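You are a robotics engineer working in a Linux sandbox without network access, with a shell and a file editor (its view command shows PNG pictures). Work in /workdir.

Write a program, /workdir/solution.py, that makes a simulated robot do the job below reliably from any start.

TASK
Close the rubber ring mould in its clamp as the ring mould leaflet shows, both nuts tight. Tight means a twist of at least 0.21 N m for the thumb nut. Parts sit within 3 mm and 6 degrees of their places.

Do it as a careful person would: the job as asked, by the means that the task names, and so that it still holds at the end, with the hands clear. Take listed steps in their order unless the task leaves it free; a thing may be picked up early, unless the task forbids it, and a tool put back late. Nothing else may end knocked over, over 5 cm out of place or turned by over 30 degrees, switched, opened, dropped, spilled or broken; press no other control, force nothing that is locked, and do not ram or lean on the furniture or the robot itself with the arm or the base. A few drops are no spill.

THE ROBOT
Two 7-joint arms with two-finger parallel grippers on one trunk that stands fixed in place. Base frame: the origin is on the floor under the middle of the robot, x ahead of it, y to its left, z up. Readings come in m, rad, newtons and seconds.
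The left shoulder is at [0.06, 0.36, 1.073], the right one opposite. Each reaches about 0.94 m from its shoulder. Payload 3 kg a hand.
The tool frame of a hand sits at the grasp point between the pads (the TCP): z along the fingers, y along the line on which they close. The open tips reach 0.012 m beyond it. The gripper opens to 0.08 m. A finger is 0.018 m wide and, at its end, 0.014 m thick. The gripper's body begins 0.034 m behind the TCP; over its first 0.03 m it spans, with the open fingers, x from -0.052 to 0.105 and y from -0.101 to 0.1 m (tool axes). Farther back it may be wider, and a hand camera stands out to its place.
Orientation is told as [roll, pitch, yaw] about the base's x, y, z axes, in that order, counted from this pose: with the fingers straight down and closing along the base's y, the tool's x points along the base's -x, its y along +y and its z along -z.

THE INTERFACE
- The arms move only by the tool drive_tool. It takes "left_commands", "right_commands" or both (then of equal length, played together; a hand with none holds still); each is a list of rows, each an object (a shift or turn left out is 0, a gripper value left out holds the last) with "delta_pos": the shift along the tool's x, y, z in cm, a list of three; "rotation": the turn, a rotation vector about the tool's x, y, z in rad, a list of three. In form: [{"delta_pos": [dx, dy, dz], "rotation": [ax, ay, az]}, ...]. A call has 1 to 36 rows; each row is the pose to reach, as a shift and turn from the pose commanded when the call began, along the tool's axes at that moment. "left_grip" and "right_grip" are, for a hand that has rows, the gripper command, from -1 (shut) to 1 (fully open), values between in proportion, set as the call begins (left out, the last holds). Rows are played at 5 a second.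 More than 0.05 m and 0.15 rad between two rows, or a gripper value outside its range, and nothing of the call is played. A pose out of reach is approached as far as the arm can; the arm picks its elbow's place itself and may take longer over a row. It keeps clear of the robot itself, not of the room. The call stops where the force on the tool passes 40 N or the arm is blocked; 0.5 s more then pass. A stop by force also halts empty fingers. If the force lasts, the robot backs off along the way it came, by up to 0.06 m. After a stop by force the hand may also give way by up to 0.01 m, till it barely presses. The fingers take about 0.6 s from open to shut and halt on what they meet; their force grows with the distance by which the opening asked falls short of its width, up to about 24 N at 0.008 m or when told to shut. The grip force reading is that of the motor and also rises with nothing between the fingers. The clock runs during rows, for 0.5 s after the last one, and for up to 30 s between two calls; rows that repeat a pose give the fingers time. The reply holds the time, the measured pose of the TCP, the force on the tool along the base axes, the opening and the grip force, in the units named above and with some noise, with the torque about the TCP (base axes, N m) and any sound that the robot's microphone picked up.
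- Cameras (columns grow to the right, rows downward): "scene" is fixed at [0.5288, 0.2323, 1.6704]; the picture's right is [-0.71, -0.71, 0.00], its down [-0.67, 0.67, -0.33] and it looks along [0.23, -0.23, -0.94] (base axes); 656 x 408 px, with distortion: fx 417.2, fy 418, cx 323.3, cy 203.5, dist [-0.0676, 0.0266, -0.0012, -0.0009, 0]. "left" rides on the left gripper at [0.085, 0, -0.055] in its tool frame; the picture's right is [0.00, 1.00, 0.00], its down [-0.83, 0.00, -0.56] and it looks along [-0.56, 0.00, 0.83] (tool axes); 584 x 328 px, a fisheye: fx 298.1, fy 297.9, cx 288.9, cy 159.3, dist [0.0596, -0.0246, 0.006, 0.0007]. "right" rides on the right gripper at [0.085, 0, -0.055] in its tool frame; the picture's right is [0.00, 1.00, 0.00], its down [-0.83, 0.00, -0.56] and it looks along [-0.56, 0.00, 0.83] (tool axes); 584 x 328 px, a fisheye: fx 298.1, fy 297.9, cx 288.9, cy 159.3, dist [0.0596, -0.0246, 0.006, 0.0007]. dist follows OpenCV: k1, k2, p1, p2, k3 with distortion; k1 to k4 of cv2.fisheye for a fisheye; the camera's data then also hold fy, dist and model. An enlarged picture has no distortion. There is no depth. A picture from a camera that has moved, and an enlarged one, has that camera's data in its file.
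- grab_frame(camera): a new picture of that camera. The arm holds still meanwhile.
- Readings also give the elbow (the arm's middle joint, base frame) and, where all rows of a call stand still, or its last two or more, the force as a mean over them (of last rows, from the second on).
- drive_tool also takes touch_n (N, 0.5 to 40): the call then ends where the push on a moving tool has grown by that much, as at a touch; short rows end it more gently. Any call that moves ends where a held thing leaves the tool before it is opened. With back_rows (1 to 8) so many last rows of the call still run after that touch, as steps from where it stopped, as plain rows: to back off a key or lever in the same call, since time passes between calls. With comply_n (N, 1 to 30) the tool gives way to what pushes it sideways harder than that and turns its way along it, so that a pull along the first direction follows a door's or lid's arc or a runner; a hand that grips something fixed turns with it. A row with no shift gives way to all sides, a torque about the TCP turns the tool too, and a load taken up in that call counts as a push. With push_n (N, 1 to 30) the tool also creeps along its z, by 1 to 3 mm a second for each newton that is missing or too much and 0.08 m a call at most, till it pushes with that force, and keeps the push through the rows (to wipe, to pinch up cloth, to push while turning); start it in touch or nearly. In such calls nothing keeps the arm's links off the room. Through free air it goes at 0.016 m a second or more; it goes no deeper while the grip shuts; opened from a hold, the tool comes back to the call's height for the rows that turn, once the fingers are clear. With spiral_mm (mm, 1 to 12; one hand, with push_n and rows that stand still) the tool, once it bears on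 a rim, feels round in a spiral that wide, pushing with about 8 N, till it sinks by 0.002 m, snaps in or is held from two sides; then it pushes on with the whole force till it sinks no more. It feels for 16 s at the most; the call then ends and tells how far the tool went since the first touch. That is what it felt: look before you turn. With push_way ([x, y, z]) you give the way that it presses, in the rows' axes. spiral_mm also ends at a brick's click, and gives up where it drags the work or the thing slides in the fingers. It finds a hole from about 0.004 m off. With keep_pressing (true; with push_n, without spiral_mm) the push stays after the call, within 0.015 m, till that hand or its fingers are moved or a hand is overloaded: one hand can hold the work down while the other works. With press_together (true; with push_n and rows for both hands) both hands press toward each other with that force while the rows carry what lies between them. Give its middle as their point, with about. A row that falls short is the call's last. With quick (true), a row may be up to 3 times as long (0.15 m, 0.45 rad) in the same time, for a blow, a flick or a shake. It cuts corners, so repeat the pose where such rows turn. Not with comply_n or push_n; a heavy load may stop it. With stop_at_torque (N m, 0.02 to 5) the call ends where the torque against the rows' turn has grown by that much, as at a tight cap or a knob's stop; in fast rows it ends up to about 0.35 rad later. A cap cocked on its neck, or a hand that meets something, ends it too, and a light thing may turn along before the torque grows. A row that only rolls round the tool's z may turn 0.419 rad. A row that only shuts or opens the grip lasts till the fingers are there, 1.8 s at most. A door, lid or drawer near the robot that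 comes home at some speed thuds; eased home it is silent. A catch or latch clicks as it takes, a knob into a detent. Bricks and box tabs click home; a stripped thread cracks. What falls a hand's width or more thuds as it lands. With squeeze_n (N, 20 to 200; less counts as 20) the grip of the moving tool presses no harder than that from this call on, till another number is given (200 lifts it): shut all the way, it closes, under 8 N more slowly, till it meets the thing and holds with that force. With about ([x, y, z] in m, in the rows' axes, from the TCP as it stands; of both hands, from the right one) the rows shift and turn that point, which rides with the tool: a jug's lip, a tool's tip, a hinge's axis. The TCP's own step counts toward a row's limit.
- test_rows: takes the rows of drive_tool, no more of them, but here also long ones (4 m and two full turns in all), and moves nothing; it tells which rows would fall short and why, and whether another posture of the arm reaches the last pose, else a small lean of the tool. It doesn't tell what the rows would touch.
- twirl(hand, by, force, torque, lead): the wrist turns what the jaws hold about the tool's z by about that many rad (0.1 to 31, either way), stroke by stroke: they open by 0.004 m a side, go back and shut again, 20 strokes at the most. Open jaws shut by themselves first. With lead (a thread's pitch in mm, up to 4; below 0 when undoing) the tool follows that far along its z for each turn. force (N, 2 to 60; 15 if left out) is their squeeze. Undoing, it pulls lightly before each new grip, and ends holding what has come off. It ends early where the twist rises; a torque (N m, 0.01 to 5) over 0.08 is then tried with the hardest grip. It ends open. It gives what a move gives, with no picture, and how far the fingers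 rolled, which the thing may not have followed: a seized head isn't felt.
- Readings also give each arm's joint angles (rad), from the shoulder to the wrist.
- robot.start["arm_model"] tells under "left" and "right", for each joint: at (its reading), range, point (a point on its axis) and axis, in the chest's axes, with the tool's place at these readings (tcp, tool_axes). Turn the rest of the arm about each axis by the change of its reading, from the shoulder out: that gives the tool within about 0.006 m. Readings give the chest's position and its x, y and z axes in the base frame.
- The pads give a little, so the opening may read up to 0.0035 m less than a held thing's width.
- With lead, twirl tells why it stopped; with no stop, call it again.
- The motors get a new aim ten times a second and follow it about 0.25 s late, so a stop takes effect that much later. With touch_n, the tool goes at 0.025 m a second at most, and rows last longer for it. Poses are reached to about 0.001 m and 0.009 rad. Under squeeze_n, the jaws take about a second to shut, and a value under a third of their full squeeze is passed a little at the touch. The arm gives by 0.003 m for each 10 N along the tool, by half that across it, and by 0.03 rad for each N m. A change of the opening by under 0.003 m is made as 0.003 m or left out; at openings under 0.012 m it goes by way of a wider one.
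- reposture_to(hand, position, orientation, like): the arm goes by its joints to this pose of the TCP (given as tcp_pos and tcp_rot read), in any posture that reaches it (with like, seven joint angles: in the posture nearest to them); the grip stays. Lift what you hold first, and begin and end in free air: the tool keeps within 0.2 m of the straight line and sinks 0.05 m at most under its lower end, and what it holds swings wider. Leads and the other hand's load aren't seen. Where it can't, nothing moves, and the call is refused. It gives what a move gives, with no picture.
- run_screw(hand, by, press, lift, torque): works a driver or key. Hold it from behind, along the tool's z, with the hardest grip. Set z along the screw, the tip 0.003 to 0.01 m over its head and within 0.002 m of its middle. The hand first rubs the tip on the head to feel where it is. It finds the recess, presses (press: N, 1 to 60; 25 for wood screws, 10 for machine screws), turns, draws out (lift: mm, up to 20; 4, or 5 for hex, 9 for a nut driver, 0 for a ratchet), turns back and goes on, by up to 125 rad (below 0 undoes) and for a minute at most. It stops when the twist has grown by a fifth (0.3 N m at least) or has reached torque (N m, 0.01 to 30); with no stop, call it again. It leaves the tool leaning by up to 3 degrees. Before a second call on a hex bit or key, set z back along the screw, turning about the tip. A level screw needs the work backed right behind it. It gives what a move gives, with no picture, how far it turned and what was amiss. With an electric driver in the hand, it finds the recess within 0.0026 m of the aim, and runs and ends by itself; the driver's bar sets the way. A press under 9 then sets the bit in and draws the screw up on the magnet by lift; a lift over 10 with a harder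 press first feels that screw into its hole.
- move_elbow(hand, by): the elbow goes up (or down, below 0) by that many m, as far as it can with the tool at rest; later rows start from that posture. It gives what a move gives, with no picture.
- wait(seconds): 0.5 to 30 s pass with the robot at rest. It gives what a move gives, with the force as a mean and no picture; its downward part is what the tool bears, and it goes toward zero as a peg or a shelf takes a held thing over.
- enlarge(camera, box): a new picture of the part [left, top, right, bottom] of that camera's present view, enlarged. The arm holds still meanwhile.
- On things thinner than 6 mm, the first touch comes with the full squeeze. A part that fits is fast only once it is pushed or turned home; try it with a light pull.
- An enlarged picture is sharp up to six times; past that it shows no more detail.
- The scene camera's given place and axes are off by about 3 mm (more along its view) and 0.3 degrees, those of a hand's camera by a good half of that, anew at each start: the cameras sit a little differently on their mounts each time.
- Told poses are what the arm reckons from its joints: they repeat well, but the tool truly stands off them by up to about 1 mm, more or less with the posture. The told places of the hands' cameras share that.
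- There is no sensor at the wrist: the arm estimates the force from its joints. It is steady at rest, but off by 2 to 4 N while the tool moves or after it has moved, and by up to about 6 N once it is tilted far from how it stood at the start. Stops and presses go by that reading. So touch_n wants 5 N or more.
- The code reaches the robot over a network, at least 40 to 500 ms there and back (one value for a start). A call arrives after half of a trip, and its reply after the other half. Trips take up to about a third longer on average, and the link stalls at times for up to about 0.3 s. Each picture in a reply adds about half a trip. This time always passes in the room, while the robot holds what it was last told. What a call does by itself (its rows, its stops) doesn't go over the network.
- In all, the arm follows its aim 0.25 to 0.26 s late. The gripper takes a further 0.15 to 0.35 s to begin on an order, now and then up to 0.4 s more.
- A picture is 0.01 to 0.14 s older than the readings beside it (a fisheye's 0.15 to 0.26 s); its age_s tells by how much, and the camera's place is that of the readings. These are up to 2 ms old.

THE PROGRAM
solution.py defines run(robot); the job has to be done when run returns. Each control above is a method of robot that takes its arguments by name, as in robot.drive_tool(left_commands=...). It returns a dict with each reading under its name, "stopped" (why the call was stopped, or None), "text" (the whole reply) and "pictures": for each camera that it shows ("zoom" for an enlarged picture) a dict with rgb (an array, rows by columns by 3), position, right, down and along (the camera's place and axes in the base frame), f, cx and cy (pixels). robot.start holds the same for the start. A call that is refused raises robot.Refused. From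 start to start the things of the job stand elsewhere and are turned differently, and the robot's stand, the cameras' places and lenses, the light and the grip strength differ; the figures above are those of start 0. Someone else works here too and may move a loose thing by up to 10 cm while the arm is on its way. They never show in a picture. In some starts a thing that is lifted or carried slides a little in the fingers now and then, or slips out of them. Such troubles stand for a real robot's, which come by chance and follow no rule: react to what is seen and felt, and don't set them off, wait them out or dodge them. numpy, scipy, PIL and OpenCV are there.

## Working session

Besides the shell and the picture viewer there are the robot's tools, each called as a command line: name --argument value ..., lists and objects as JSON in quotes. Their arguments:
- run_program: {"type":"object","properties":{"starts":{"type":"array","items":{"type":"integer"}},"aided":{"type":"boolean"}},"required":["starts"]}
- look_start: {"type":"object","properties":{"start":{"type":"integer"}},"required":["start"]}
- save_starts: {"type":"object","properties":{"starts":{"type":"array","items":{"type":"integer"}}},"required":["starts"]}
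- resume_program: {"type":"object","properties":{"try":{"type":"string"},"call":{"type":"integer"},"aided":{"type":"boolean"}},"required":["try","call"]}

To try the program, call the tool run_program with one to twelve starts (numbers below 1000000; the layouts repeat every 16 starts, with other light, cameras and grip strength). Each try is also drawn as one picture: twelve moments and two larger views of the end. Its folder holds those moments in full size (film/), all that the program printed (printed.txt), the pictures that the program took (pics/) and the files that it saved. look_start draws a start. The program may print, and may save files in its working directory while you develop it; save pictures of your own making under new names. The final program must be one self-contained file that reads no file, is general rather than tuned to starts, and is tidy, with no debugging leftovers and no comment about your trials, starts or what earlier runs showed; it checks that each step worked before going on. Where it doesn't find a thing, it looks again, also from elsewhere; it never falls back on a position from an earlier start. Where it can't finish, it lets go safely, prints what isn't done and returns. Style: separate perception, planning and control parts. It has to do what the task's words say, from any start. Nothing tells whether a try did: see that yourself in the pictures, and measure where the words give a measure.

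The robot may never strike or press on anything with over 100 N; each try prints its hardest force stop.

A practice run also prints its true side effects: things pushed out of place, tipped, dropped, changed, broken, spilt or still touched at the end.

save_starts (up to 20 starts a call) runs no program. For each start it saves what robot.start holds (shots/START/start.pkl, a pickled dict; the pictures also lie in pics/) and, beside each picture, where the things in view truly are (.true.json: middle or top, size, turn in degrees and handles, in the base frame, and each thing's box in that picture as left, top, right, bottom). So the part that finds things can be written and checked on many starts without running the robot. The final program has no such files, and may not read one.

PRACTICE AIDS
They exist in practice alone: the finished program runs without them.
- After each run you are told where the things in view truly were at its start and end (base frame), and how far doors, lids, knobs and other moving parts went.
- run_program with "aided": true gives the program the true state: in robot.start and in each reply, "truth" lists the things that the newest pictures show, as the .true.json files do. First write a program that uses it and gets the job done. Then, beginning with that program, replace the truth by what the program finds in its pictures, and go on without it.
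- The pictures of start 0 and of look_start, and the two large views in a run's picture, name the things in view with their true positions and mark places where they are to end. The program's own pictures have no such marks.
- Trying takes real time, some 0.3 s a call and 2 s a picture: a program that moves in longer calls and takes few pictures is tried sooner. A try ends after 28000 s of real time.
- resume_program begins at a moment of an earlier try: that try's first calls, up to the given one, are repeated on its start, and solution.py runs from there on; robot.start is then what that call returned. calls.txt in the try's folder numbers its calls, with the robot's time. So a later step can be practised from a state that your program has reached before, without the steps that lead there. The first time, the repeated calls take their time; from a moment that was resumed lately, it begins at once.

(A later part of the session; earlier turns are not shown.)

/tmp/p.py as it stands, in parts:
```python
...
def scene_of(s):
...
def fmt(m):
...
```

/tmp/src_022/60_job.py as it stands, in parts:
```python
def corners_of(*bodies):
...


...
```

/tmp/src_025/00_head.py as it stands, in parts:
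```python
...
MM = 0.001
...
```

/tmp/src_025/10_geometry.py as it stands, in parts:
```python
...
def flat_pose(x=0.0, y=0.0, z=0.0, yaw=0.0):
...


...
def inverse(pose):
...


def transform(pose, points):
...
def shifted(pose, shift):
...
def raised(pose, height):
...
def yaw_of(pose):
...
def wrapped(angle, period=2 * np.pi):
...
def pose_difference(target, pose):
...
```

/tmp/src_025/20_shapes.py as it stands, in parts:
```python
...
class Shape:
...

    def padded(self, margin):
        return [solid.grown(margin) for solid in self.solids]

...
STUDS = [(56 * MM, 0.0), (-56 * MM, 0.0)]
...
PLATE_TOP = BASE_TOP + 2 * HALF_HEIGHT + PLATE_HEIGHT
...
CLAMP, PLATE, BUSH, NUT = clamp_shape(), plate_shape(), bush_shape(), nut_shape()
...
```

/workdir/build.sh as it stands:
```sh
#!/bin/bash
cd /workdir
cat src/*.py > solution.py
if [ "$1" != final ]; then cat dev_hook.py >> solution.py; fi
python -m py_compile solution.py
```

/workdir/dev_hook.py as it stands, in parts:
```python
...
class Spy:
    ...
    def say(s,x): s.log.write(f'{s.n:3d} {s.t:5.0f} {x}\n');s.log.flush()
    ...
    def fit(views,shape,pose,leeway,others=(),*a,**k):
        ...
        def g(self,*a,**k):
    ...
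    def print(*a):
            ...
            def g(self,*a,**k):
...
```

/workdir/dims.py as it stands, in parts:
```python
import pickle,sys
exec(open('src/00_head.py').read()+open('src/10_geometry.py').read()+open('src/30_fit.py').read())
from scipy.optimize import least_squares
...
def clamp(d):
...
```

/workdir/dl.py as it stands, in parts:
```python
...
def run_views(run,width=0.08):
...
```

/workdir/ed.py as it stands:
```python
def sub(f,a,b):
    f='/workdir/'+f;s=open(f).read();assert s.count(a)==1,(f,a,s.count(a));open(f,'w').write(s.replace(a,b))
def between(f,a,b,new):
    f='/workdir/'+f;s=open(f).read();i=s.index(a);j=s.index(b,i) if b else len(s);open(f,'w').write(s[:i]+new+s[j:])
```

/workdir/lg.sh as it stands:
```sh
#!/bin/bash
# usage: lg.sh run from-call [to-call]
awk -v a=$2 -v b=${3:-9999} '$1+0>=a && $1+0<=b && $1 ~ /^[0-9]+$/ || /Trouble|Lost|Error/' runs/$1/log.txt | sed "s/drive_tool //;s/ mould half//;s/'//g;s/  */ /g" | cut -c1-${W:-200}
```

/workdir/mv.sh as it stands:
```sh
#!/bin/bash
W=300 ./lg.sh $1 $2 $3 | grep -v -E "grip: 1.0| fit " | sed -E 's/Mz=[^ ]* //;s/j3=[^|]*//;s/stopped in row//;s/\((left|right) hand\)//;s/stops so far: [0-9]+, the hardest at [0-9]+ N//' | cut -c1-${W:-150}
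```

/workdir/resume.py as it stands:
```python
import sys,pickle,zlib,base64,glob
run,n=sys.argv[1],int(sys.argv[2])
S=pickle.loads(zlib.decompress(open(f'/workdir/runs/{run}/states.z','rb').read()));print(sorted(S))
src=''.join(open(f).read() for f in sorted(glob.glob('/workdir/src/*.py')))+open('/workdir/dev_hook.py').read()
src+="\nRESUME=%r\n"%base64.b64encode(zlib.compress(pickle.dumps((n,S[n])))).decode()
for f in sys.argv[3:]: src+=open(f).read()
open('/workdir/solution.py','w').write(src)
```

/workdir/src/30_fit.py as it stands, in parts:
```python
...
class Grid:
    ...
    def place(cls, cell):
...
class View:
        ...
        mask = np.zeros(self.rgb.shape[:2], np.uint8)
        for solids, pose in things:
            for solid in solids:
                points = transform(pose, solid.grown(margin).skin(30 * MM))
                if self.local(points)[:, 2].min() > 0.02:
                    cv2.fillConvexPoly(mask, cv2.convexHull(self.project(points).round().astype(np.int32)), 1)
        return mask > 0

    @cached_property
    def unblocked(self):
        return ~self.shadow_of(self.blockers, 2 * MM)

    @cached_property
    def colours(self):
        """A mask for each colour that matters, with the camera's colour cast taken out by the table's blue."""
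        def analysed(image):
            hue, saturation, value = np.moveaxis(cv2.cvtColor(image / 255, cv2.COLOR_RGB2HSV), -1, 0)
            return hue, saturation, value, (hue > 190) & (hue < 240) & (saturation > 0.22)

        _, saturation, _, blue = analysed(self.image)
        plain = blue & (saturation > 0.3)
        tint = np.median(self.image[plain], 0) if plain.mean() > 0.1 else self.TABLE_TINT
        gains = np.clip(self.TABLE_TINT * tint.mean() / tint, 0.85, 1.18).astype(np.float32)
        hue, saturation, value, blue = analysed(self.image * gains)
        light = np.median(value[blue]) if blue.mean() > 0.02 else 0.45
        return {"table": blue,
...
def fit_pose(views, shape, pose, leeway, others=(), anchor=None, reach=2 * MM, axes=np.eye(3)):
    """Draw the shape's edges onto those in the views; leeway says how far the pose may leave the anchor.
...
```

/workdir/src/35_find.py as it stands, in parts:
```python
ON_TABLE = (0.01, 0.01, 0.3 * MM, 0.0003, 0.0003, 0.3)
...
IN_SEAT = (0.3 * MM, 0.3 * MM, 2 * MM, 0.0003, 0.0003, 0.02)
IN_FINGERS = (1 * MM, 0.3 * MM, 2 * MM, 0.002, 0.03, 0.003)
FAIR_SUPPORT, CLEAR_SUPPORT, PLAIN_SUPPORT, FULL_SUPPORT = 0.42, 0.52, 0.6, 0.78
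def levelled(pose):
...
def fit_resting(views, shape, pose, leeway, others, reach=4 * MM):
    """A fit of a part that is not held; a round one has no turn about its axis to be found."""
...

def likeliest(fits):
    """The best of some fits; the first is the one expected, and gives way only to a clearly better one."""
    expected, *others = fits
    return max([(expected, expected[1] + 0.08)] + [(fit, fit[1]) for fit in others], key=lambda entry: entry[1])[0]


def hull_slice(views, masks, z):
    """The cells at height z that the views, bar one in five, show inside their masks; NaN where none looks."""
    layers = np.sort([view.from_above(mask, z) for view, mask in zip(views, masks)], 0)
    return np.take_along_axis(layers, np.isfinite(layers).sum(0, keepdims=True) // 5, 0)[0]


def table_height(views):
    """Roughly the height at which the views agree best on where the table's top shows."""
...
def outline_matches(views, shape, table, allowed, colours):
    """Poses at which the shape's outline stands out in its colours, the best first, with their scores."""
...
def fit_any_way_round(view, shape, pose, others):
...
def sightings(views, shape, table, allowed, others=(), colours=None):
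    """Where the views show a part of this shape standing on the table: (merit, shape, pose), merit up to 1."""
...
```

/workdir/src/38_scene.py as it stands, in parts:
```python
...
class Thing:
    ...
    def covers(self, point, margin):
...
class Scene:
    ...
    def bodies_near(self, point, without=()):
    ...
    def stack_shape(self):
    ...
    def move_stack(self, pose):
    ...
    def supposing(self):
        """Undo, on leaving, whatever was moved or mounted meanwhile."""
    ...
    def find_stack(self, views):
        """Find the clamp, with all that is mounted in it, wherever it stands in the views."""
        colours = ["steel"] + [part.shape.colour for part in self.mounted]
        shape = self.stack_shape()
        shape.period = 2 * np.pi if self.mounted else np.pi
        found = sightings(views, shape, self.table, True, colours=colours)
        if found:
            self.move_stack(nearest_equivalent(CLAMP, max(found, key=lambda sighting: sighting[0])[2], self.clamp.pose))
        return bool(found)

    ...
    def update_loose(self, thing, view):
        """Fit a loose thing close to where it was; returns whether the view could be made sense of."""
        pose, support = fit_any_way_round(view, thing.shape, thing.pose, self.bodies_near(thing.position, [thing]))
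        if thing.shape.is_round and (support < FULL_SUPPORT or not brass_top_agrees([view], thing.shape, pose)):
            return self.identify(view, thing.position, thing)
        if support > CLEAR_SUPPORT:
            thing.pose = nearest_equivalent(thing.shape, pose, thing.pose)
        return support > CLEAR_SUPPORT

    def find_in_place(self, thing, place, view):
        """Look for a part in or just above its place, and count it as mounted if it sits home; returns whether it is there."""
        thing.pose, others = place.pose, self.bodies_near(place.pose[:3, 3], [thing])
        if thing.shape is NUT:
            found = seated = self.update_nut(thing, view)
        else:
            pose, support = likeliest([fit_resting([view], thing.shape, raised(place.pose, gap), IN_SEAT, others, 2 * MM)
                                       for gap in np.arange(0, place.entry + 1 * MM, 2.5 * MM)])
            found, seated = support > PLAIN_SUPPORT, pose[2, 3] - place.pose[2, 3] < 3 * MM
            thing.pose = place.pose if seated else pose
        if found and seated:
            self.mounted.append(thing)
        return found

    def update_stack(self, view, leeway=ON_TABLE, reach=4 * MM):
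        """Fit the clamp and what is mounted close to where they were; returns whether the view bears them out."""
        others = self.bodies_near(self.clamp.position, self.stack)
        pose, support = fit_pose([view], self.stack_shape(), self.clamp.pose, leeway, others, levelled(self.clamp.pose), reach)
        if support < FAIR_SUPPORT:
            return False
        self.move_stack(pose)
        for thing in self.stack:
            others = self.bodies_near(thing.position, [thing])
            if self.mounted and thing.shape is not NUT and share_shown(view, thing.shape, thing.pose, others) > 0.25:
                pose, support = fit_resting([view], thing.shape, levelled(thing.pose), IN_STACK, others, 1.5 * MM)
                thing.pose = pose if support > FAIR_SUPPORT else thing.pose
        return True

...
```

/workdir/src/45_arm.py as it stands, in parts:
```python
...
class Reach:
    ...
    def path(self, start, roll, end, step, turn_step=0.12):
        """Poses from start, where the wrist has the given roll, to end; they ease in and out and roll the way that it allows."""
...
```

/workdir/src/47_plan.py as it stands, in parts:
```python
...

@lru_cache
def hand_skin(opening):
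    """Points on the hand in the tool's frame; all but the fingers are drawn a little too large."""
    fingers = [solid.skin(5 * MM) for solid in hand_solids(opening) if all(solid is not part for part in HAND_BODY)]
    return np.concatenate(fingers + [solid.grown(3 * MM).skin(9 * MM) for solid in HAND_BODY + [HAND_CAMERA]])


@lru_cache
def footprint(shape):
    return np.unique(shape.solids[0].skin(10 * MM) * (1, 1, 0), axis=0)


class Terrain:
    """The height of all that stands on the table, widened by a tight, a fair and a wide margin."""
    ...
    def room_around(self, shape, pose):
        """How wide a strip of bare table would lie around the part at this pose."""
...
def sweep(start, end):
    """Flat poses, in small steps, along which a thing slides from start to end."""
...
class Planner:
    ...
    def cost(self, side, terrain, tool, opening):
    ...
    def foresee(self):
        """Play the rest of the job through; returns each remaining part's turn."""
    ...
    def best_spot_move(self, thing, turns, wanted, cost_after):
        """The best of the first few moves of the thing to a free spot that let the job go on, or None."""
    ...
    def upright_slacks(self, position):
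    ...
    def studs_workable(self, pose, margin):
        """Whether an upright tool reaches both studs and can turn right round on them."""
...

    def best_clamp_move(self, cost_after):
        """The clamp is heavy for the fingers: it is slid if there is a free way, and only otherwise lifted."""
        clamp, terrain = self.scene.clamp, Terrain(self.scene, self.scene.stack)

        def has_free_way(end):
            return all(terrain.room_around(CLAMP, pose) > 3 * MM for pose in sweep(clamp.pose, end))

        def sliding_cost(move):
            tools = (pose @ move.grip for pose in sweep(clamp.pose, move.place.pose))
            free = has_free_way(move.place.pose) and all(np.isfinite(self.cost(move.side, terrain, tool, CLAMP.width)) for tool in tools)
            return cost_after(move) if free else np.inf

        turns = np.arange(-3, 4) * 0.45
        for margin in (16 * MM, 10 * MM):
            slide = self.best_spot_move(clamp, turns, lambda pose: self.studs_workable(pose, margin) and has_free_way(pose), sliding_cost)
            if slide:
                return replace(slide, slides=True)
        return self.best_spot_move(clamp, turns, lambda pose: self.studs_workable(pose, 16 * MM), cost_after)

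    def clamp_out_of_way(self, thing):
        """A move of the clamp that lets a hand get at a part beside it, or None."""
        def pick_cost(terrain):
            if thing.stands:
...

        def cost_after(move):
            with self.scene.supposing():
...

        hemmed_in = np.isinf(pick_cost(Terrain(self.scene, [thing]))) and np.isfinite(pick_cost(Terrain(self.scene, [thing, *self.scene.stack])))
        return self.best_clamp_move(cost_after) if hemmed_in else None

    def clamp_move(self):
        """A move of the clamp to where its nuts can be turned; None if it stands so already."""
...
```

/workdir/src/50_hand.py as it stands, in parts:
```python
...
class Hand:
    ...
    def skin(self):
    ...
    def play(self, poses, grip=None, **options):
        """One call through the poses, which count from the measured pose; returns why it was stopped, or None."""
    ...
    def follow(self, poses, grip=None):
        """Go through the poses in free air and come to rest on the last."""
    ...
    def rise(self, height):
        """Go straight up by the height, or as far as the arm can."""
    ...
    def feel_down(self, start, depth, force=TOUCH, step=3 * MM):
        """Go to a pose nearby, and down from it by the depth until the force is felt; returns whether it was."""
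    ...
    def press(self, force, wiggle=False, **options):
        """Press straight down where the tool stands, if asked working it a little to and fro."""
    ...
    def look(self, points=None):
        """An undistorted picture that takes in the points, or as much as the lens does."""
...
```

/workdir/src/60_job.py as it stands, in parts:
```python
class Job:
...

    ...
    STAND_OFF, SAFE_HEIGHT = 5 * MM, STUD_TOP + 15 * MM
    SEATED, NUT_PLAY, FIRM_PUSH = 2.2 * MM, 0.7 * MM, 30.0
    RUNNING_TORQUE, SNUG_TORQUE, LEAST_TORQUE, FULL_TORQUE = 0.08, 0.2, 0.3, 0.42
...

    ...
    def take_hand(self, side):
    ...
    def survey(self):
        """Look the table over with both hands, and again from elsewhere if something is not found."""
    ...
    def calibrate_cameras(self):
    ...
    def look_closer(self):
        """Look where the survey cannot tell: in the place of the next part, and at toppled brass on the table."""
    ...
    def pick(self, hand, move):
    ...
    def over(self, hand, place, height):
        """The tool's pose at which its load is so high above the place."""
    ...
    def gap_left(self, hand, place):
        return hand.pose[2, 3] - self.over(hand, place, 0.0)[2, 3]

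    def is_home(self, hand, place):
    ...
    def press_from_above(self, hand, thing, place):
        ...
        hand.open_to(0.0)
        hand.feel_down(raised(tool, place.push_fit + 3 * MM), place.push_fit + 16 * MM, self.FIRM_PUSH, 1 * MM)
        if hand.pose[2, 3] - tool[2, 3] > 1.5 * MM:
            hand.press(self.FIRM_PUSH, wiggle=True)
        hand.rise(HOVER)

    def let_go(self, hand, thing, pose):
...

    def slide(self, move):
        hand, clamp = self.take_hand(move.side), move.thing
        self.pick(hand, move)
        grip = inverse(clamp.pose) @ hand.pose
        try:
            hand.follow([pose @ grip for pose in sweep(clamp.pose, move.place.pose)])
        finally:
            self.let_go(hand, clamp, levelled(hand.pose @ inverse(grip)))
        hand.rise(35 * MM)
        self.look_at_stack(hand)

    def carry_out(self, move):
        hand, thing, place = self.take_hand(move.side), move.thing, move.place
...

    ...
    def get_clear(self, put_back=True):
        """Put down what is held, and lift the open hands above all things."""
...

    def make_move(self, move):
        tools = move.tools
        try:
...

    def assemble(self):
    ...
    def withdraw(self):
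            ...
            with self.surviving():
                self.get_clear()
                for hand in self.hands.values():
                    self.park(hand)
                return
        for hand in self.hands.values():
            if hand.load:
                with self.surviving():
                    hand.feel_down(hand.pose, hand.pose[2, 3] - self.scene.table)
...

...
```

```bash
cd /workdir; python - <<'E'
from ed import *
sub('src/20_shapes.py','''    def padded(self, margin):
''','''    @cached_property
    def footprint(self):
        return np.unique(self.solids[0].skin(10 * MM) * (1, 1, 0), axis=0)

    def gap_under(self, pose, seat):
        """How high the highest point of the underside is above the seat."""
        return transform(pose, self.footprint)[:, 2].max() - seat[2, 3]

    def padded(self, margin):
''')
sub('src/47_plan.py','''@lru_cache
def footprint(shape):
    return np.unique(shape.solids[0].skin(10 * MM) * (1, 1, 0), axis=0)


''','')
sub('src/47_plan.py','footprint(shape)','shape.footprint')
sub('src/30_fit.py','''IN_FINGERS =''','''COCKED = (3 * MM, 3 * MM, 3 * MM, 0.1, 0.1, 0.1)
IN_FINGERS =''')
sub('src/30_fit.py','''def likeliest(fits):
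    """The best of some fits; the first is the one expected, and gives way only to a clearly better one."""
    expected, *others = fits
    return max([(expected, expected[1] + 0.08)] + [(fit, fit[1]) for fit in others], key=lambda entry: entry[1])[0]
''','''def likeliest(fits):
    """The best of some fits; the first is the one expected, and gives way only to a clearly better one."""
    expected, *others = fits
    return max([(expected, expected[1] + 0.08)] + [(fit, fit[1]) for fit in others], key=lambda entry: entry[1])[0]


def level_or_cocked(view, shape, fit, others):
    """The fit, unless it is poor and the part is plainly seen to lie cocked there, with one side up on something."""
    if shape.is_round or fit[1] > FULL_SUPPORT:
        return fit
    cocked = fit_pose([view], shape, fit[0], COCKED, others, reach=4 * MM)
    return likeliest([fit, cocked]) if cocked[1] > FULL_SUPPORT else fit
''')
sub('src/38_scene.py','''        pose, support = fit_any_way_round(view, thing.shape, thing.pose, self.bodies_near(thing.position, [thing]))
''','''        others = self.bodies_near(thing.position, [thing])
        pose, support = level_or_cocked(view, thing.shape, fit_any_way_round(view, thing.shape, thing.pose, others), others)
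''')
sub('src/38_scene.py','''            pose, support = likeliest([fit_resting([view], thing.shape, raised(place.pose, gap), IN_SEAT, others, 2 * MM)
                                       for gap in np.arange(0, place.entry + 1 * MM, 2.5 * MM)])
            found, seated = support > PLAIN_SUPPORT, pose[2, 3] - place.pose[2, 3] < 3 * MM
''','''            fits = [fit_resting([view], thing.shape, raised(place.pose, gap), IN_SEAT, others, 2 * MM)
                    for gap in np.arange(0, place.entry + 1 * MM, 2.5 * MM)]
            pose, support = level_or_cocked(view, thing.shape, likeliest(fits), others)
            found, seated = support > PLAIN_SUPPORT, thing.shape.gap_under(pose, place.pose) < 3 * MM
''')
sub('src/38_scene.py','''        colours = ["steel"] + [part.shape.colour for part in self.mounted]
        shape = self.stack_shape()
        shape.period = 2 * np.pi if self.mounted else np.pi
        found = sightings(views, shape, self.table, True, colours=colours)
''','''        shape = self.stack_shape()
        shape.period = 2 * np.pi if self.mounted else np.pi
        found = [sighting for colours in (["steel"], ["steel", "gold", "pink", "black"])
                 for sighting in sightings(views, shape, self.table, True, colours=colours)]
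''')
sub('src/47_plan.py','''        return self.best_clamp_move(cost_after) if hemmed_in else None''','''        return self.best_clamp_move(cost_after) if hemmed_in and not self.scene.clamp.covers(thing.position, 0.0) else None''')
sub('src/60_job.py','''        return hand.pose[2, 3] - self.over(hand, place, 0.0)[2, 3]
''','''        return hand.load.gap_under(hand.pose @ hand.load_pose, place.pose)
''')
sub('src/60_job.py','SEATED, NUT_PLAY, FIRM_PUSH = 2.2 * MM','SEATED, NUT_PLAY, FIRM_PUSH = 2.8 * MM')
sub('src/60_job.py','''        hand.feel_down(raised(tool, place.push_fit + 3 * MM), place.push_fit + 16 * MM, self.FIRM_PUSH, 1 * MM)
        if hand.pose[2, 3] - tool[2, 3] > 1.5 * MM:
            hand.press(self.FIRM_PUSH, wiggle=True)
''','''        hand.feel_down(raised(tool, place.push_fit + 3 * MM), place.push_fit + 6 * MM, 2 * hand.TOUCH)
        hand.press(self.FIRM_PUSH, wiggle=True)
''')
E
./build.sh
cat > /tmp/c.py <<'E'
import sys; sys.path.insert(0,'/workdir')
from dl import *
fs=sorted(glob.glob('runs/029_start64/pics/*_zoom.png'));print([f[-12:-9] for f in fs][:80])
E
python /tmp/c.py; grep -n enlarge runs/029_start64/calls.txt | sed -n 15,50p | cut -c1-60 | tr '\n' ';'
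```

```text
['004', '006', '010', '013', '022', '024', '027', '029', '032', '038', '040', '043', '045', '048', '051', '067', '069', '073', '075', '078', '082', '089', '096', '103', '105', '109', '114', '116', '118', '125', '128', '131', '133', '137', '139', '141', '145', '147', '149', '153', '155', '158', '160', '164', '166', '168', '173', '175', '177', '181', '183', '186', '188', '192', '194', '196', '199', '202', '204', '208', '210', '213', '215', '220', '222', '224', '227', '229', '232', '235', '237', '242', '244', '246', '248', '260', '262', '265', '267', '270']
38:38 108.5 s enlarge;50:50 140.0 s enlarge;52:52 142.8 s enlarge;55:55 150.2 s enlarge;57:57 153.0 s enlarge;59:59 165.8 s enlarge;62:62 176.5 s enlarge;68:68 186.0 s enlarge;74:74 197.3 s enlarge;80:80 212.3 s enlarge;82:82 215.3 s enlarge;86:86 220.1 s enlarge;90:90 225.4 s enlarge;92:92 230.4 s enlarge;94:94 235.0 s enlarge;100:100 247.2 s enlarge;102:102 250.0 s enlarge;105:105 257.4 s enlarge;107:107 260.1 s enlarge;110:110 277.3 s enlarge;112:112 280.6 s enlarge;114:114 284.2 s enlarge;117:117 293.0 s enlarge;119:119 296.5 s enlarge;121:121 300.0 s enlarge;124:124 319.8 s enlarge;126:126 322.6 s enlarge;129:129 330.0 s enlarge;131:131 332.8 s enlarge;134:134 349.6 s enlarge;136:136 353.0 s enlarge;138:138 356.5 s enlarge;142:142 366.6 s enlarge;144:144 369.9 s enlarge;146:146 373.5 s enlarge;149:149 392.4 s enlarge;Traceback (most recent call last):
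  File "<stdin>", line 20, in <module>
  File "/workdir/ed.py", line 2, in sub
    f='/workdir/'+f;s=open(f).read();assert s.count(a)==1,(f,a,s.count(a));open(f,'w').write(s.replace(a,b))
                                            ^^^^^^^^^^^^^
AssertionError: ('/workdir/src/30_fit.py', 'IN_FINGERS =', 0)
```

```bash
cd /workdir; grep -ln "IN_FINGERS =\|def likeliest" src/*; python - <<'E'
from ed import *
sub('src/35_find.py','''IN_FINGERS =''','''COCKED = (3 * MM, 3 * MM, 3 * MM, 0.1, 0.1, 0.1)
IN_FINGERS =''')
sub('src/35_find.py','''key=lambda entry: entry[1])[0]
''','''key=lambda entry: entry[1])[0]


def level_or_cocked(view, shape, fit, others):
    """The fit, unless it is poor and the part is plainly seen to lie cocked there, with one side up on something."""
    if shape.is_round or fit[1] > FULL_SUPPORT:
        return fit
    cocked = fit_pose([view], shape, fit[0], COCKED, others, reach=4 * MM)
    return likeliest([fit, cocked]) if cocked[1] > FULL_SUPPORT else fit
''')
sub('src/38_scene.py','''        pose, support = fit_any_way_round(view, thing.shape, thing.pose, self.bodies_near(thing.position, [thing]))
''','''        others = self.bodies_near(thing.position, [thing])
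        pose, support = level_or_cocked(view, thing.shape, fit_any_way_round(view, thing.shape, thing.pose, others), others)
''')
sub('src/38_scene.py','''            pose, support = likeliest([fit_resting([view], thing.shape, raised(place.pose, gap), IN_SEAT, others, 2 * MM)
                                       for gap in np.arange(0, place.entry + 1 * MM, 2.5 * MM)])
            found, seated = support > PLAIN_SUPPORT, pose[2, 3] - place.pose[2, 3] < 3 * MM
''','''            fits = [fit_resting([view], thing.shape, raised(place.pose, gap), IN_SEAT, others, 2 * MM)
                    for gap in np.arange(0, place.entry + 1 * MM, 2.5 * MM)]
            pose, support = level_or_cocked(view, thing.shape, likeliest(fits), others)
            found, seated = support > PLAIN_SUPPORT, thing.shape.gap_under(pose, place.pose) < 3 * MM
''')
sub('src/38_scene.py','''        colours = ["steel"] + [part.shape.colour for part in self.mounted]
        shape = self.stack_shape()
        shape.period = 2 * np.pi if self.mounted else np.pi
        found = sightings(views, shape, self.table, True, colours=colours)
''','''        shape = self.stack_shape()
        shape.period = 2 * np.pi if self.mounted else np.pi
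        found = [sighting for colours in (["steel"], ["steel", "gold", "pink", "black"])
                 for sighting in sightings(views, shape, self.table, True, colours=colours)]
''')
sub('src/47_plan.py','''        return self.best_clamp_move(cost_after) if hemmed_in else None''','''        return self.best_clamp_move(cost_after) if hemmed_in and not self.scene.clamp.covers(thing.position, 0.0) else None''')
sub('src/60_job.py','''        return hand.pose[2, 3] - self.over(hand, place, 0.0)[2, 3]
''','''        return hand.load.gap_under(hand.pose @ hand.load_pose, place.pose)
''')
sub('src/60_job.py','SEATED, NUT_PLAY, FIRM_PUSH = 2.2 * MM','SEATED, NUT_PLAY, FIRM_PUSH = 2.8 * MM')
sub('src/60_job.py','''        hand.feel_down(raised(tool, place.push_fit + 3 * MM), place.push_fit + 16 * MM, self.FIRM_PUSH, 1 * MM)
        if hand.pose[2, 3] - tool[2, 3] > 1.5 * MM:
            hand.press(self.FIRM_PUSH, wiggle=True)
''','''        hand.feel_down(raised(tool, place.push_fit + 3 * MM), place.push_fit + 6 * MM, 2 * hand.TOUCH)
        hand.press(self.FIRM_PUSH, wiggle=True)
''')
E
./build.sh
cat > /tmp/c.py <<'E'
import sys; sys.path.insert(0,'/workdir')
from dl import *
V=run_views('029_start64')
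calls=[int(l.split()[0]) for l in open('runs/029_start64/calls.txt') if 'enlarge' in l]
assert len(calls)==len(V),(len(calls),len(V))
by=dict(zip(calls,V))
for a,b in((100,107),(100,121),(124,131),(199,206)):
    vs=[v for n,v in by.items() if a<=n<=b]
    for cols in(['steel'],['steel','gold','pink','black']):
        print(a,b,len(vs),cols,[(g[:2,3].round(3).tolist(),round(x,2)) for g,x in outline_matches(vs,CLAMP,.74,True,cols)][:4],[(round(m,2),p[:2,3].round(3).tolist()) for m,_,p in sightings(vs,CLAMP,.74,True,colours=cols)])
E
python /tmp/c.py
```

```text
src/35_find.py
100 107 4 ['steel'] [([0.988, -0.282], 0.53), ([0.746, 0.404], 0.51), ([0.992, 0.258], 0.51), ([0.608, -0.032], 0.49)] [(np.float64(0.59), [0.752, -0.014])]
100 107 4 ['steel', 'gold', 'pink', 'black'] [([0.752, -0.014], 0.82), ([0.306, -0.152], 0.57), ([0.986, -0.282], 0.54), ([0.608, -0.032], 0.5)] [(np.float64(0.81), [0.752, -0.014])]
100 121 10 ['steel'] [([0.996, 0.26], 0.52), ([0.606, -0.032], 0.51), ([1.046, 0.274], 0.45), ([0.906, -0.384], 0.43)] []
100 121 10 ['steel', 'gold', 'pink', 'black'] [([0.752, -0.014], 0.79), ([0.606, -0.032], 0.53), ([0.776, 0.148], 0.49), ([1.04, -0.088], 0.48)] [(np.float64(0.74), [0.752, -0.014])]
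124 131 4 ['steel'] [([0.988, -0.282], 0.54), ([0.744, 0.406], 0.51), ([0.992, 0.258], 0.51), ([0.606, -0.03], 0.48)] [(np.float64(0.58), [0.752, -0.014])]
124 131 4 ['steel', 'gold', 'pink', 'black'] [([0.752, -0.014], 0.83), ([0.306, -0.144], 0.6), ([0.986, -0.282], 0.54), ([0.746, 0.406], 0.5)] [(np.float64(0.8), [0.752, -0.014])]
199 206 3 ['steel'] [([0.99, -0.282], 0.54), ([0.994, 0.258], 0.51), ([0.746, 0.404], 0.51), ([0.75, -0.014], 0.5)] [(np.float64(0.53), [0.752, -0.014])]
199 206 3 ['steel', 'gold', 'pink', 'black'] [([0.75, -0.014], 0.88), ([0.986, -0.282], 0.54), ([0.746, 0.404], 0.5), ([0.33, 0.082], 0.49)] [(np.float64(0.71), [0.752, -0.014])]
```

```bash
cd /workdir; python - <<'E'
from ed import *
sub('src/60_job.py','''place.push_fit + 6 * MM, 2 * hand.TOUCH)''','''place.push_fit + 16 * MM, self.FIRM_PUSH, 1 * MM)''')
E
cat > /tmp/x.py <<'E'
def experiment(job,spy):
    move=job.planner.clamp_move();hand=job.take_hand(move.side);clamp=move.thing
    home=clamp.pose;goal=move.place.pose
    spy.say(f'GOAL {pose_difference(goal,home)}')
    for mode,target in(('lift7',goal),('lift9',home),('circle',goal),('lift5',home)):
        job.pick(hand,move);grip=inverse(clamp.pose)@hand.pose
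        P=[p@grip for p in sweep(clamp.pose,target)]
        opt={}
        if mode.startswith('lift'): opt=dict(push_n=float(mode[4:]),push_way=[0,0,-1])
        else: P=[shifted(p,4*MM*np.array([np.sin(i*1.05),np.cos(i*1.05),0])) for i,p in enumerate(P)]+[P[-1]]
        spy.say('MODE '+mode)
        try:
            for k in range(0,len(P),13):
                hand.play(P[k:k+13],**opt)
        except Trouble as e: spy.say('PRINT '+str(e))
        job.let_go(hand,clamp,flat_pose(*(hand.pose@inverse(grip))[:2,3],home[2,3],yaw_of(hand.pose@inverse(grip))))
        hand.rise(35*MM)
        view=hand.look(corners_of((CLAMP.padded(15*MM),clamp.pose)))
        fits=[fit_pose([view],CLAMP,clamp.pose@flat_pose(yaw=t),ON_TABLE,(),reach=8*MM) for t in(0,.1,-.1,.2,-.2)]
        p,s=max(fits,key=lambda f:f[1]);spy.say(f'LAG {mode} {s:.2f} {pose_difference(p,clamp.pose)[:3]*1e3} {np.degrees(pose_difference(p,clamp.pose)[5]):.1f}')
        clamp.pose=p
E
python resume.py 029_start70 38 /tmp/x.py
```

```text
[38, 63, 83, 102, 122, 141, 161, 179, 198, 208, 224, 232, 239, 252, 267]
```

resume_program --try "029_start70" --call 38

```text
start 70: the program ran to its end; ended at 194 s after 44 calls; force stops 0; side effects: none; picture: runs/030_start70/film.png
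truly, at the start (base frame, m): mould clamp middle [0.759, -0.02, 0.776], turned -164.0 degrees; yellow mould half middle [0.795, -0.171, 0.748], turned -78.0 degrees; pink mould half middle [0.602, -0.073, 0.748], turned 81.0 degrees; pressure plate middle [0.513, -0.064, 0.744], turned 102.0 degrees; slim brass core middle [0.578, 0.089, 0.751], turned 96.0 degrees; stout brass core middle [0.642, 0.057, 0.751], turned 145.0 degrees; brass sprue bush middle [0.87, 0.13, 0.757], turned -90.0 degrees; thumb nut middle [0.711, -0.238, 0.747], turned -47.0 degrees; thumb nut middle [0.545, -0.212, 0.747], turned -30.0 degrees; black case middle [0.63, 0.26, 0.749], turned -94.0 degrees; orange case middle [0.72, 0.255, 0.749], turned -82.0 degrees; white card box right front ear middle [0.583, 0.342, 0.741], turned to -0.0 degrees (shut 90.0, open 0.0); bush block middle [0.77, 0.09, 0.75], turned -90.0 degrees; white card box right side middle [0.668, 0.342, 0.741], turned to 0.0 degrees (shut 90.0, open 0.0); white card box right back ear middle [0.751, 0.342, 0.741], turned to 0.0 degrees (shut 90.0, open 0.0); white card box front wall middle [0.585, 0.45, 0.741], turned to -0.0 degrees (shut 90.0, open 0.0)
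truly, at the end (base frame, m): mould clamp middle [0.755, -0.019, 0.776], turned -157.0 degrees; yellow mould half middle [0.795, -0.171, 0.748], turned -78.0 degrees; pink mould half middle [0.602, -0.073, 0.748], turned 81.0 degrees; pressure plate middle [0.513, -0.064, 0.744], turned 102.0 degrees; slim brass core middle [0.578, 0.089, 0.751], turned 96.0 degrees; stout brass core middle [0.642, 0.057, 0.751], turned 145.0 degrees; brass sprue bush middle [0.87, 0.13, 0.757], turned -90.0 degrees; thumb nut middle [0.711, -0.238, 0.747], turned -47.0 degrees; thumb nut middle [0.545, -0.212, 0.747], turned -30.0 degrees; bush block middle [0.77, 0.09, 0.75], turned -90.0 degrees; ring mould leaflet middle [1.027, -0.025, 0.873], turned -100.0 degrees; orange case middle [0.72, 0.255, 0.749], turned -82.0 degrees; black case middle [0.63, 0.26, 0.749], turned -94.0 degrees; white card box inner wall middle [0.536, 0.45, 0.741], turned to 0.0 degrees (shut 90.0, open 0.0); white card box right back ear middle [0.751, 0.342, 0.741], turned to 0.0 degrees (shut 90.0, open 0.0); white card box wall top middle [0.56, 0.45, 0.741], turned to -0.0 degrees (shut 90.0, open 0.0)
truly, parts that move: white card box right front ear turns from 90 (shut) to 0 (open) degrees: -0 at the start, -0 to -0 on the way, -0 at the end; white card box right side turns from 90 (shut) to 0 (open) degrees: 0 at the start, 0 to 0 on the way, 0 at the end; white card box right back ear turns from 90 (shut) to 0 (open) degrees: 0 at the start, 0 to 0 on the way, 0 at the end; white card box front wall turns from 90 (shut) to 0 (open) degrees: -0 at the start, -0 to -0 on the way, -0 at the end; white card box inner wall turns from 90 (shut) to 0 (open) degrees: 0 at the start, 0 to 0 on the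 way, 0 at the end; white card box wall top turns from 90 (shut) to 0 (open) degrees: -0 at the start, -0 to -0 on the way, -0 at the end; white card box left front ear turns from 90 (shut) to 0 (open) degrees: -0 at the start, -0 to -0 on the way, -0 at the end; white card box right lid wing turns from 90 (shut) to 0 (open) degrees: 0 at the start, 0 to 0 on the way, 0 at the end
```

```bash
cd /workdir; W=170 ./lg.sh 030_start70 38 | grep -E "MODE|LAG|GOAL|PRINT|push_n|n=1[0-3] \{\}|grip: -1|Error" | sed -E 's/j3=[^|]*//'
```

```text
 40 119 GOAL [-0. -0. 0. -0. -0. 1.8]
 45 131 r n=1 {right_grip: -1.0} p=[751.3 -21.9 766.7] F=[0.2 0.6 0.7] Mz=-0.06 w=61.7 | 
 45 131 MODE lift7
 46 132 r n=13 {push_n: 7.0} p=[749.3 -25.2 774.4] F=[ 0.8 0. -0.6] Mz=0.00 w=13.5 | stopped in row 6 (right hand): the held thing left the tool; 
 46 132 PRINT the part slipped out of the fingers
 50 139 LAG lift7 0.84 [0.9 0.7 0. ] -4.0
 55 147 r n=1 {right_grip: -1.0} p=[749.7 -24.4 766.3] F=[ 1.5 0.4 -0.1] Mz=0.10 w=61.7 | 
 55 147 MODE lift9
 56 148 r n=3 {push_n: 9.0} p=[750.1 -22. 768.1] F=[ -0.3 0. -12.7] Mz=0.06 w=61.9 | 
 61 157 LAG lift9 0.86 [0.2 0.1 0.1] -0.1
 66 165 r n=1 {right_grip: -1.0} p=[750.4 -22.2 766.7] F=[0.3 0. 0.5] Mz=0.13 w=61.7 | 
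 66 165 MODE circle
 67 169 r n=13 {} p=[743.1 -31.1 765.6] F=[-2. -7.2 1.1] Mz=-0.30 w=66.1 | 
 67 169 PRINT the part slipped out of the fingers
 72 176 LAG circle 0.85 [5.7 3. 0.2] -13.2
 77 185 r n=1 {right_grip: -1.0} p=[746.8 -26.5 766.3] F=[ 3.4 -0.9 0.5] Mz=0.10 w=61.7 | 
 77 185 MODE lift5
 78 188 r n=8 {push_n: 5.0} p=[749.7 -21.6 768. ] F=[-2.4 -0.2 -1.1] Mz=0.71 w=63.6 | 
 82 194 LAG lift5 0.87 [-2.2 0.1 0.1] 5.5
```

```bash
cd /workdir; ./build.sh; cat > /tmp/t.py <<'E'
import sys; sys.path.insert(0,'/tmp'); sys.path.insert(0,'/workdir')
from p import *
import p as pp
for s in map(int,sys.argv[1:]):
    sc,P=scene_of(s)
    orig=P.best_spot_move
    for turns in([0.],[-.45,.45],[-.9,.9],[-1.35,1.35]):
        P.best_spot_move=lambda th,t,w,c:orig(th,turns,w,c)
        m=P.best_clamp_move(P.job_cost)
        if m:
            with sc.supposing():
                sc.move_stack(m.place.pose);T=P.foresee()
                z=[round(t.move.cost,1) if t.move else None for t in T]
                sl=[round(P.upright_slacks(transform(m.place.pose,(*st,PLATE_TOP))).max()*1e3) for st in STUDS]
        print(s,turns,m and (fmt(m),z,sl),flush=True)
E
time (python /tmp/t.py 0 1 5 > /tmp/o0.txt & python /tmp/t.py 6 15 > /tmp/o1.txt; wait); cat /tmp/o0.txt /tmp/o1.txt | sed 's/np.float64//g'
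```

```text
0 [0.0] ('SL cla:r>[-0.04 -0.09]0.0 24.3', [(2.5), (1.9), (0.6), (2.9), (2.5), None, (0.0), (1.8)], [32, 133])
0 [-0.45, 0.45] ('SL cla:l>[-0.03 -0.04]-0.4 27.3', [(3.1), (1.8), (0.3), (0.7), None, None, (0.0), (1.8)], [17, 83])
0 [-0.9, 0.9] ('SL cla:r>[-0.01 -0.03]2.2 21.1', [(2.6), (0.3), (1.9), (2.2), (0.3), None, (0.3), (1.8)], [55, 20])
0 [-1.35, 1.35] ('SL cla:r>[-0.06 -0.09]1.3 21.2', [(2.4), (0.4), (1.9), (1.5), (0.8), None, (0.0), (1.8)], [61, 130])
1 [0.0] ('SL cla:l>[-0.01  0.  ]0.0 3.4', [(2.4), (0.0), (0.0), (0.2), (0.1), (0.0), (0.0), (0.0)], [74, 166])
1 [-0.45, 0.45] ('SL cla:r>[-0.01  0.  ]0.5 3.5', [(2.3), (0.0), (0.0), (0.1), (0.1), (0.0), (0.0), (0.0)], [91, 147])
1 [-0.9, 0.9] ('SL cla:r>[0. 0.]0.9 4.0', [(2.8), (0.0), (0.0), (0.1), (0.0), (0.0), (0.0), (0.0)], [101, 129])
1 [-1.35, 1.35] ('SL cla:r>[0. 0.]1.4 3.7', [(2.4), (0.0), (0.0), (0.0), (0.0), (0.0), (0.0), (0.0)], [125, 114])
5 [0.0] ('SL cla:r>[-0.06  0.  ]0.0 12.6', [(2.7), None, (0.1), (0.1), (0.1), (0.0), (0.0), (0.0)], [131, 50])
5 [-0.45, 0.45] ('SL cla:r>[-0.04  0.02]0.4 12.7', [(2.5), (7.7), (0.1), (0.2), (0.2), (0.0), (0.3), (0.0)], [124, 18])
5 [-0.9, 0.9] ('SL cla:r>[-0.04  0.  ]0.9 15.0', [(2.5), (7.1), (0.1), (0.5), (0.1), (0.0), (2.2), (0.0)], [133, 25])
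5 [-1.35, 1.35] ('SL cla:r>[-0.06  0.  ]1.8 16.7', [(2.3), (7.2), (0.0), (3.7), (0.0), (0.2), (0.5), (0.0)], [118, 86])
6 [0.0] ('SL cla:r>[-0.03 -0.06]0.0 17.4', [(2.6), (0.0), (0.0), None, (0.2), (0.0), (0.3), (3.8)], [126, 15])
6 [-0.45, 0.45] ('SL cla:r>[-0.03 -0.06]0.5 16.3', [(3.1), (0.0), (0.0), (6.5), (0.1), (0.0), (0.3), (3.8)], [123, 17])
6 [-0.9, 0.9] ('SL cla:r>[-0.03  0.  ]-0.9 9.9', [(3.4), (0.0), (0.2), (0.2), (0.1), (0.0), (0.3), (3.8)], [82, 18])
6 [-1.35, 1.35] ('SL cla:r>[-0.04 -0.01]1.8 9.2', [(2.5), (0.0), (0.0), (0.6), (0.0), (0.0), (0.0), (3.8)], [61, 80])
15 [0.0] None
15 [-0.45, 0.45] ('SL cla:r>[-0.04 -0.03]0.5 22.5', [(3.1), (0.1), (5.2), (0.8), (2.4), (0.3), (0.0), (5.4)], [18, 79])
15 [-0.9, 0.9] ('SL cla:r>[-0.03 -0.01]0.9 21.1', [(3.2), (0.2), (5.1), (0.7), (0.7), (0.3), (0.2), (5.0)], [20, 36])
15 [-1.35, 1.35] ('SL cla:r>[-0.01 -0.09]1.3 27.7', [(3.4), (0.1), None, (0.6), (1.0), (0.0), (0.4), None], [61, 17])
real	0m35.617s
user	0m47.953s
sys	0m1.372s
```

```bash
cd /workdir; python - <<'E'
from ed import *
between('src/47_plan.py','    def best_clamp_move','    def clamp_out_of_way','''    def best_clamp_move(self, cost_after):
        """The clamp is heavy for the fingers: it is slid if there is a free way, with little turning, and only otherwise lifted."""
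        clamp, terrain = self.scene.clamp, Terrain(self.scene, self.scene.stack)

        def has_free_way(end):
            return all(terrain.room_around(CLAMP, pose) > 3 * MM for pose in sweep(clamp.pose, end))

        def sliding_cost(move):
            tools = (pose @ move.grip for pose in sweep(clamp.pose, move.place.pose))
            free = has_free_way(move.place.pose) and all(np.isfinite(self.cost(move.side, terrain, tool, CLAMP.width)) for tool in tools)
            return cost_after(move) + 12 * abs(wrapped(yaw_of(move.place.pose) - yaw_of(clamp.pose))) if free else np.inf

        for margin in (16 * MM, 10 * MM):
            slides = [self.best_spot_move(clamp, {turn, -turn}, lambda pose: self.studs_workable(pose, margin) and has_free_way(pose), sliding_cost)
                      for turn in (0.0, 0.45, 0.9, 1.35)]
            if any(slides):
                return replace(min(filter(None, slides), key=lambda move: move.cost), slides=True)
        return self.best_spot_move(clamp, np.arange(-3, 4) * 0.45, lambda pose: self.studs_workable(pose, 16 * MM), cost_after)

''')
between('src/60_job.py','    def slide(','    def carry_out','''    def slide(self, move):
        """Slide the clamp along the table; it may lag behind the fingers, so all is looked over afterwards."""
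        hand, clamp = self.take_hand(move.side), move.thing
        self.pick(hand, move)
        grip, hand.load = inverse(clamp.pose) @ hand.pose, None
        try:
            hand.follow([pose @ grip for pose in sweep(clamp.pose, move.place.pose)])
        finally:
            self.let_go(hand, clamp, levelled(hand.pose @ inverse(grip)))
        self.take_stock()

''')
sub('src/60_job.py','''                    self.get_clear()
                    self.survey()
                    if not self.calibrated:
                        self.calibrate_cameras()
                    self.look_closer()
                    self.assemble()
''','''                    self.take_stock()
                    self.assemble()
''')
sub('src/60_job.py','''    def make_move(self, move):''','''    def take_stock(self):
        self.get_clear()
        self.survey()
        if not self.calibrated:
            self.calibrate_cameras()
        self.look_closer()

    def make_move(self, move):''')
E
./build.sh;  time (python /tmp/p.py 0 6 > /tmp/o0.txt & python /tmp/p.py 6 16 > /tmp/o1.txt; wait); cat /tmp/o0.txt /tmp/o1.txt | grep SL
```

```text
0 SL cla:r>[-0.04 -0.09]0.0 24.3 | thu:r>[-0.07 -0.07]0.8t0.20 3.8 | yel:r 2.5 | sto:lt0.20 1.9 | sli:l 0.6 | pin:l 2.9 | pre:r 2.5 | thu:r 0.2 | thu:r 0.0 | spr:rt0.20 1.8 12.2
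1 SL cla:l>[-0.01  0.  ]0.0 3.4 | yel:l 2.4 | sto:l 0.0 | sli:l 0.0 | pin:r 0.2 | pre:r 0.1 | thu:l 0.0 | thu:l 0.0 | spr:r 0.0 18.7
5 SL cla:r>[-0.06  0.  ]0.0 12.6 | sto:l>[-0.1  0. ]0.5t0.65 8.1 | yel:l 2.7 | sto:l 0.2 | sli:l 0.1 | pin:l 0.1 | pre:l 0.1 | thu:l 0.0 | thu:r 0.0 | spr:l 0.0 10.1
6 SL cla:r>[-0.03  0.  ]-0.9 20.7 | yel:rt0.20 3.4 | sto:r 0.0 | sli:r 0.2 | pin:r 0.2 | pre:r 0.1 | thu:r 0.0 | thu:r 0.3 | spr:lt0.35 3.8 8.2
15 SL cla:r>[-0.04 -0.03]0.5 27.9 | yel:r 3.1 | sto:r 0.1 | sli:lt0.35 5.2 | pin:r 0.8 | pre:r 2.4 | thu:r 0.3 | thu:r 0.0 | spr:lt0.50 5.4 7.1
real	0m46.236s
user	1m6.060s
sys	0m5.129s
```

```bash
cd /workdir; python - <<'E'
from ed import *
between('src/47_plan.py','        for margin in (16 * MM, 10 * MM):','        return self.best_spot_move(clamp, np.arange','''        slides = [self.best_spot_move(clamp, {turn, -turn}, lambda pose: self.studs_workable(pose, 13 * MM) and has_free_way(pose), sliding_cost)
                  for turn in (0.0, 0.45, 0.9, 1.35)]
        if any(slides):
            return replace(min(filter(None, slides), key=lambda move: move.cost), slides=True)
''')
sub('src/47_plan.py','self.studs_workable(pose, 16 * MM), cost_after)','self.studs_workable(pose, 13 * MM), cost_after)')
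E
./build.sh;  time (python /tmp/p.py 0 6 > /tmp/o0.txt & python /tmp/p.py 6 16 > /tmp/o1.txt; wait); cat /tmp/o0.txt /tmp/o1.txt | grep SL
```

```text
0 SL cla:l>[-0.04 -0.04]0.0 25.7 | thu:r>[-0.04 -0.03]0.8t0.20 3.4 | yel:r 2.5 | DRAG pressure plate left [ 0.    0.05 -0.  ] t0.35 5.0 | sto:l 1.5 | sli:l 0.1 | pin:l 0.3 | pre:r 1.0 | thu:r 0.5 | thu:r 0.0 | spr:rt0.20 1.8 12.7
1 SL cla:l>[-0.01  0.  ]0.0 3.4 | yel:l 2.4 | sto:l 0.0 | sli:l 0.0 | pin:r 0.2 | pre:r 0.1 | thu:l 0.0 | thu:l 0.0 | spr:r 0.0 18.0
5 SL cla:r>[-0.06  0.  ]0.0 12.6 | sto:l>[-0.1  0. ]0.5t0.65 8.1 | yel:l 2.7 | sto:l 0.2 | sli:l 0.1 | pin:l 0.1 | pre:l 0.1 | thu:l 0.0 | thu:r 0.0 | spr:l 0.0 10.3
6 SL cla:r>[-0.03 -0.06]0.0 17.4 | pin:r>[0.   0.08]1.6t0.65 13.4 | yel:r 2.6 | sto:r 0.0 | sli:r 0.0 | pin:r 0.0 | pre:r 0.2 | thu:r 0.0 | thu:r 0.3 | spr:lt0.35 3.8 8.5
15 SL cla:r>[-0.04 -0.03]0.5 27.9 | yel:r 3.1 | sto:r 0.1 | sli:lt0.35 5.2 | pin:r 0.8 | pre:r 2.4 | thu:r 0.3 | thu:r 0.0 | spr:lt0.50 5.4 6.5
real	0m46.088s
user	1m10.123s
sys	0m5.135s
```

```bash
cd /workdir; python - <<'E'
from ed import *
between('src/47_plan.py','        slides = [self.best_spot_move(clamp, {turn','        return self.best_spot_move(clamp, np.arange','''        for margin in (16 * MM, 10 * MM):
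            slides = [self.best_spot_move(clamp, {turn, -turn}, lambda pose: self.studs_workable(pose, margin) and has_free_way(pose), sliding_cost)
                      for turn in (0.0, 0.45, 0.9, 1.35)]
            if any(slides):
                return replace(min(filter(None, slides), key=lambda move: move.cost), slides=True)
''')
sub('src/47_plan.py','cost_after(move) + 12 * abs','cost_after(move) + 8 * abs')
E
./build.sh;  time (python /tmp/p.py 0 2 > /tmp/o0.txt & (python /tmp/p.py 5 7; python /tmp/p.py 15 16) > /tmp/o1.txt; wait); cat /tmp/o0.txt /tmp/o1.txt | grep SL
```

```text
0 SL cla:r>[-0.04 -0.09]0.0 24.3 | thu:r>[-0.07 -0.07]0.8t0.20 3.8 | yel:r 2.5 | sto:lt0.20 1.9 | sli:l 0.6 | pin:l 2.9 | pre:r 2.5 | thu:r 0.2 | thu:r 0.0 | spr:rt0.20 1.8 10.7
1 SL cla:l>[-0.01  0.  ]0.0 3.4 | yel:l 2.4 | sto:l 0.0 | sli:l 0.0 | pin:r 0.2 | pre:r 0.1 | thu:l 0.0 | thu:l 0.0 | spr:r 0.0 17.1
5 SL cla:r>[-0.06  0.  ]0.0 12.6 | sto:l>[-0.1  0. ]0.5t0.65 8.1 | yel:l 2.7 | sto:l 0.2 | sli:l 0.1 | pin:l 0.1 | pre:l 0.1 | thu:l 0.0 | thu:r 0.0 | spr:l 0.0 10.0
6 SL cla:r>[-0.03  0.  ]-0.9 17.1 | yel:rt0.20 3.4 | sto:r 0.0 | sli:r 0.2 | pin:r 0.2 | pre:r 0.1 | thu:r 0.0 | thu:r 0.3 | spr:lt0.35 3.8 6.6
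15 SL cla:r>[-0.04 -0.03]0.5 26.1 | yel:r 3.1 | sto:r 0.1 | sli:lt0.35 5.2 | pin:r 0.8 | pre:r 2.4 | thu:r 0.3 | thu:r 0.0 | spr:lt0.50 5.4 6.3
real	0m28.817s
user	0m48.808s
sys	0m3.992s
```

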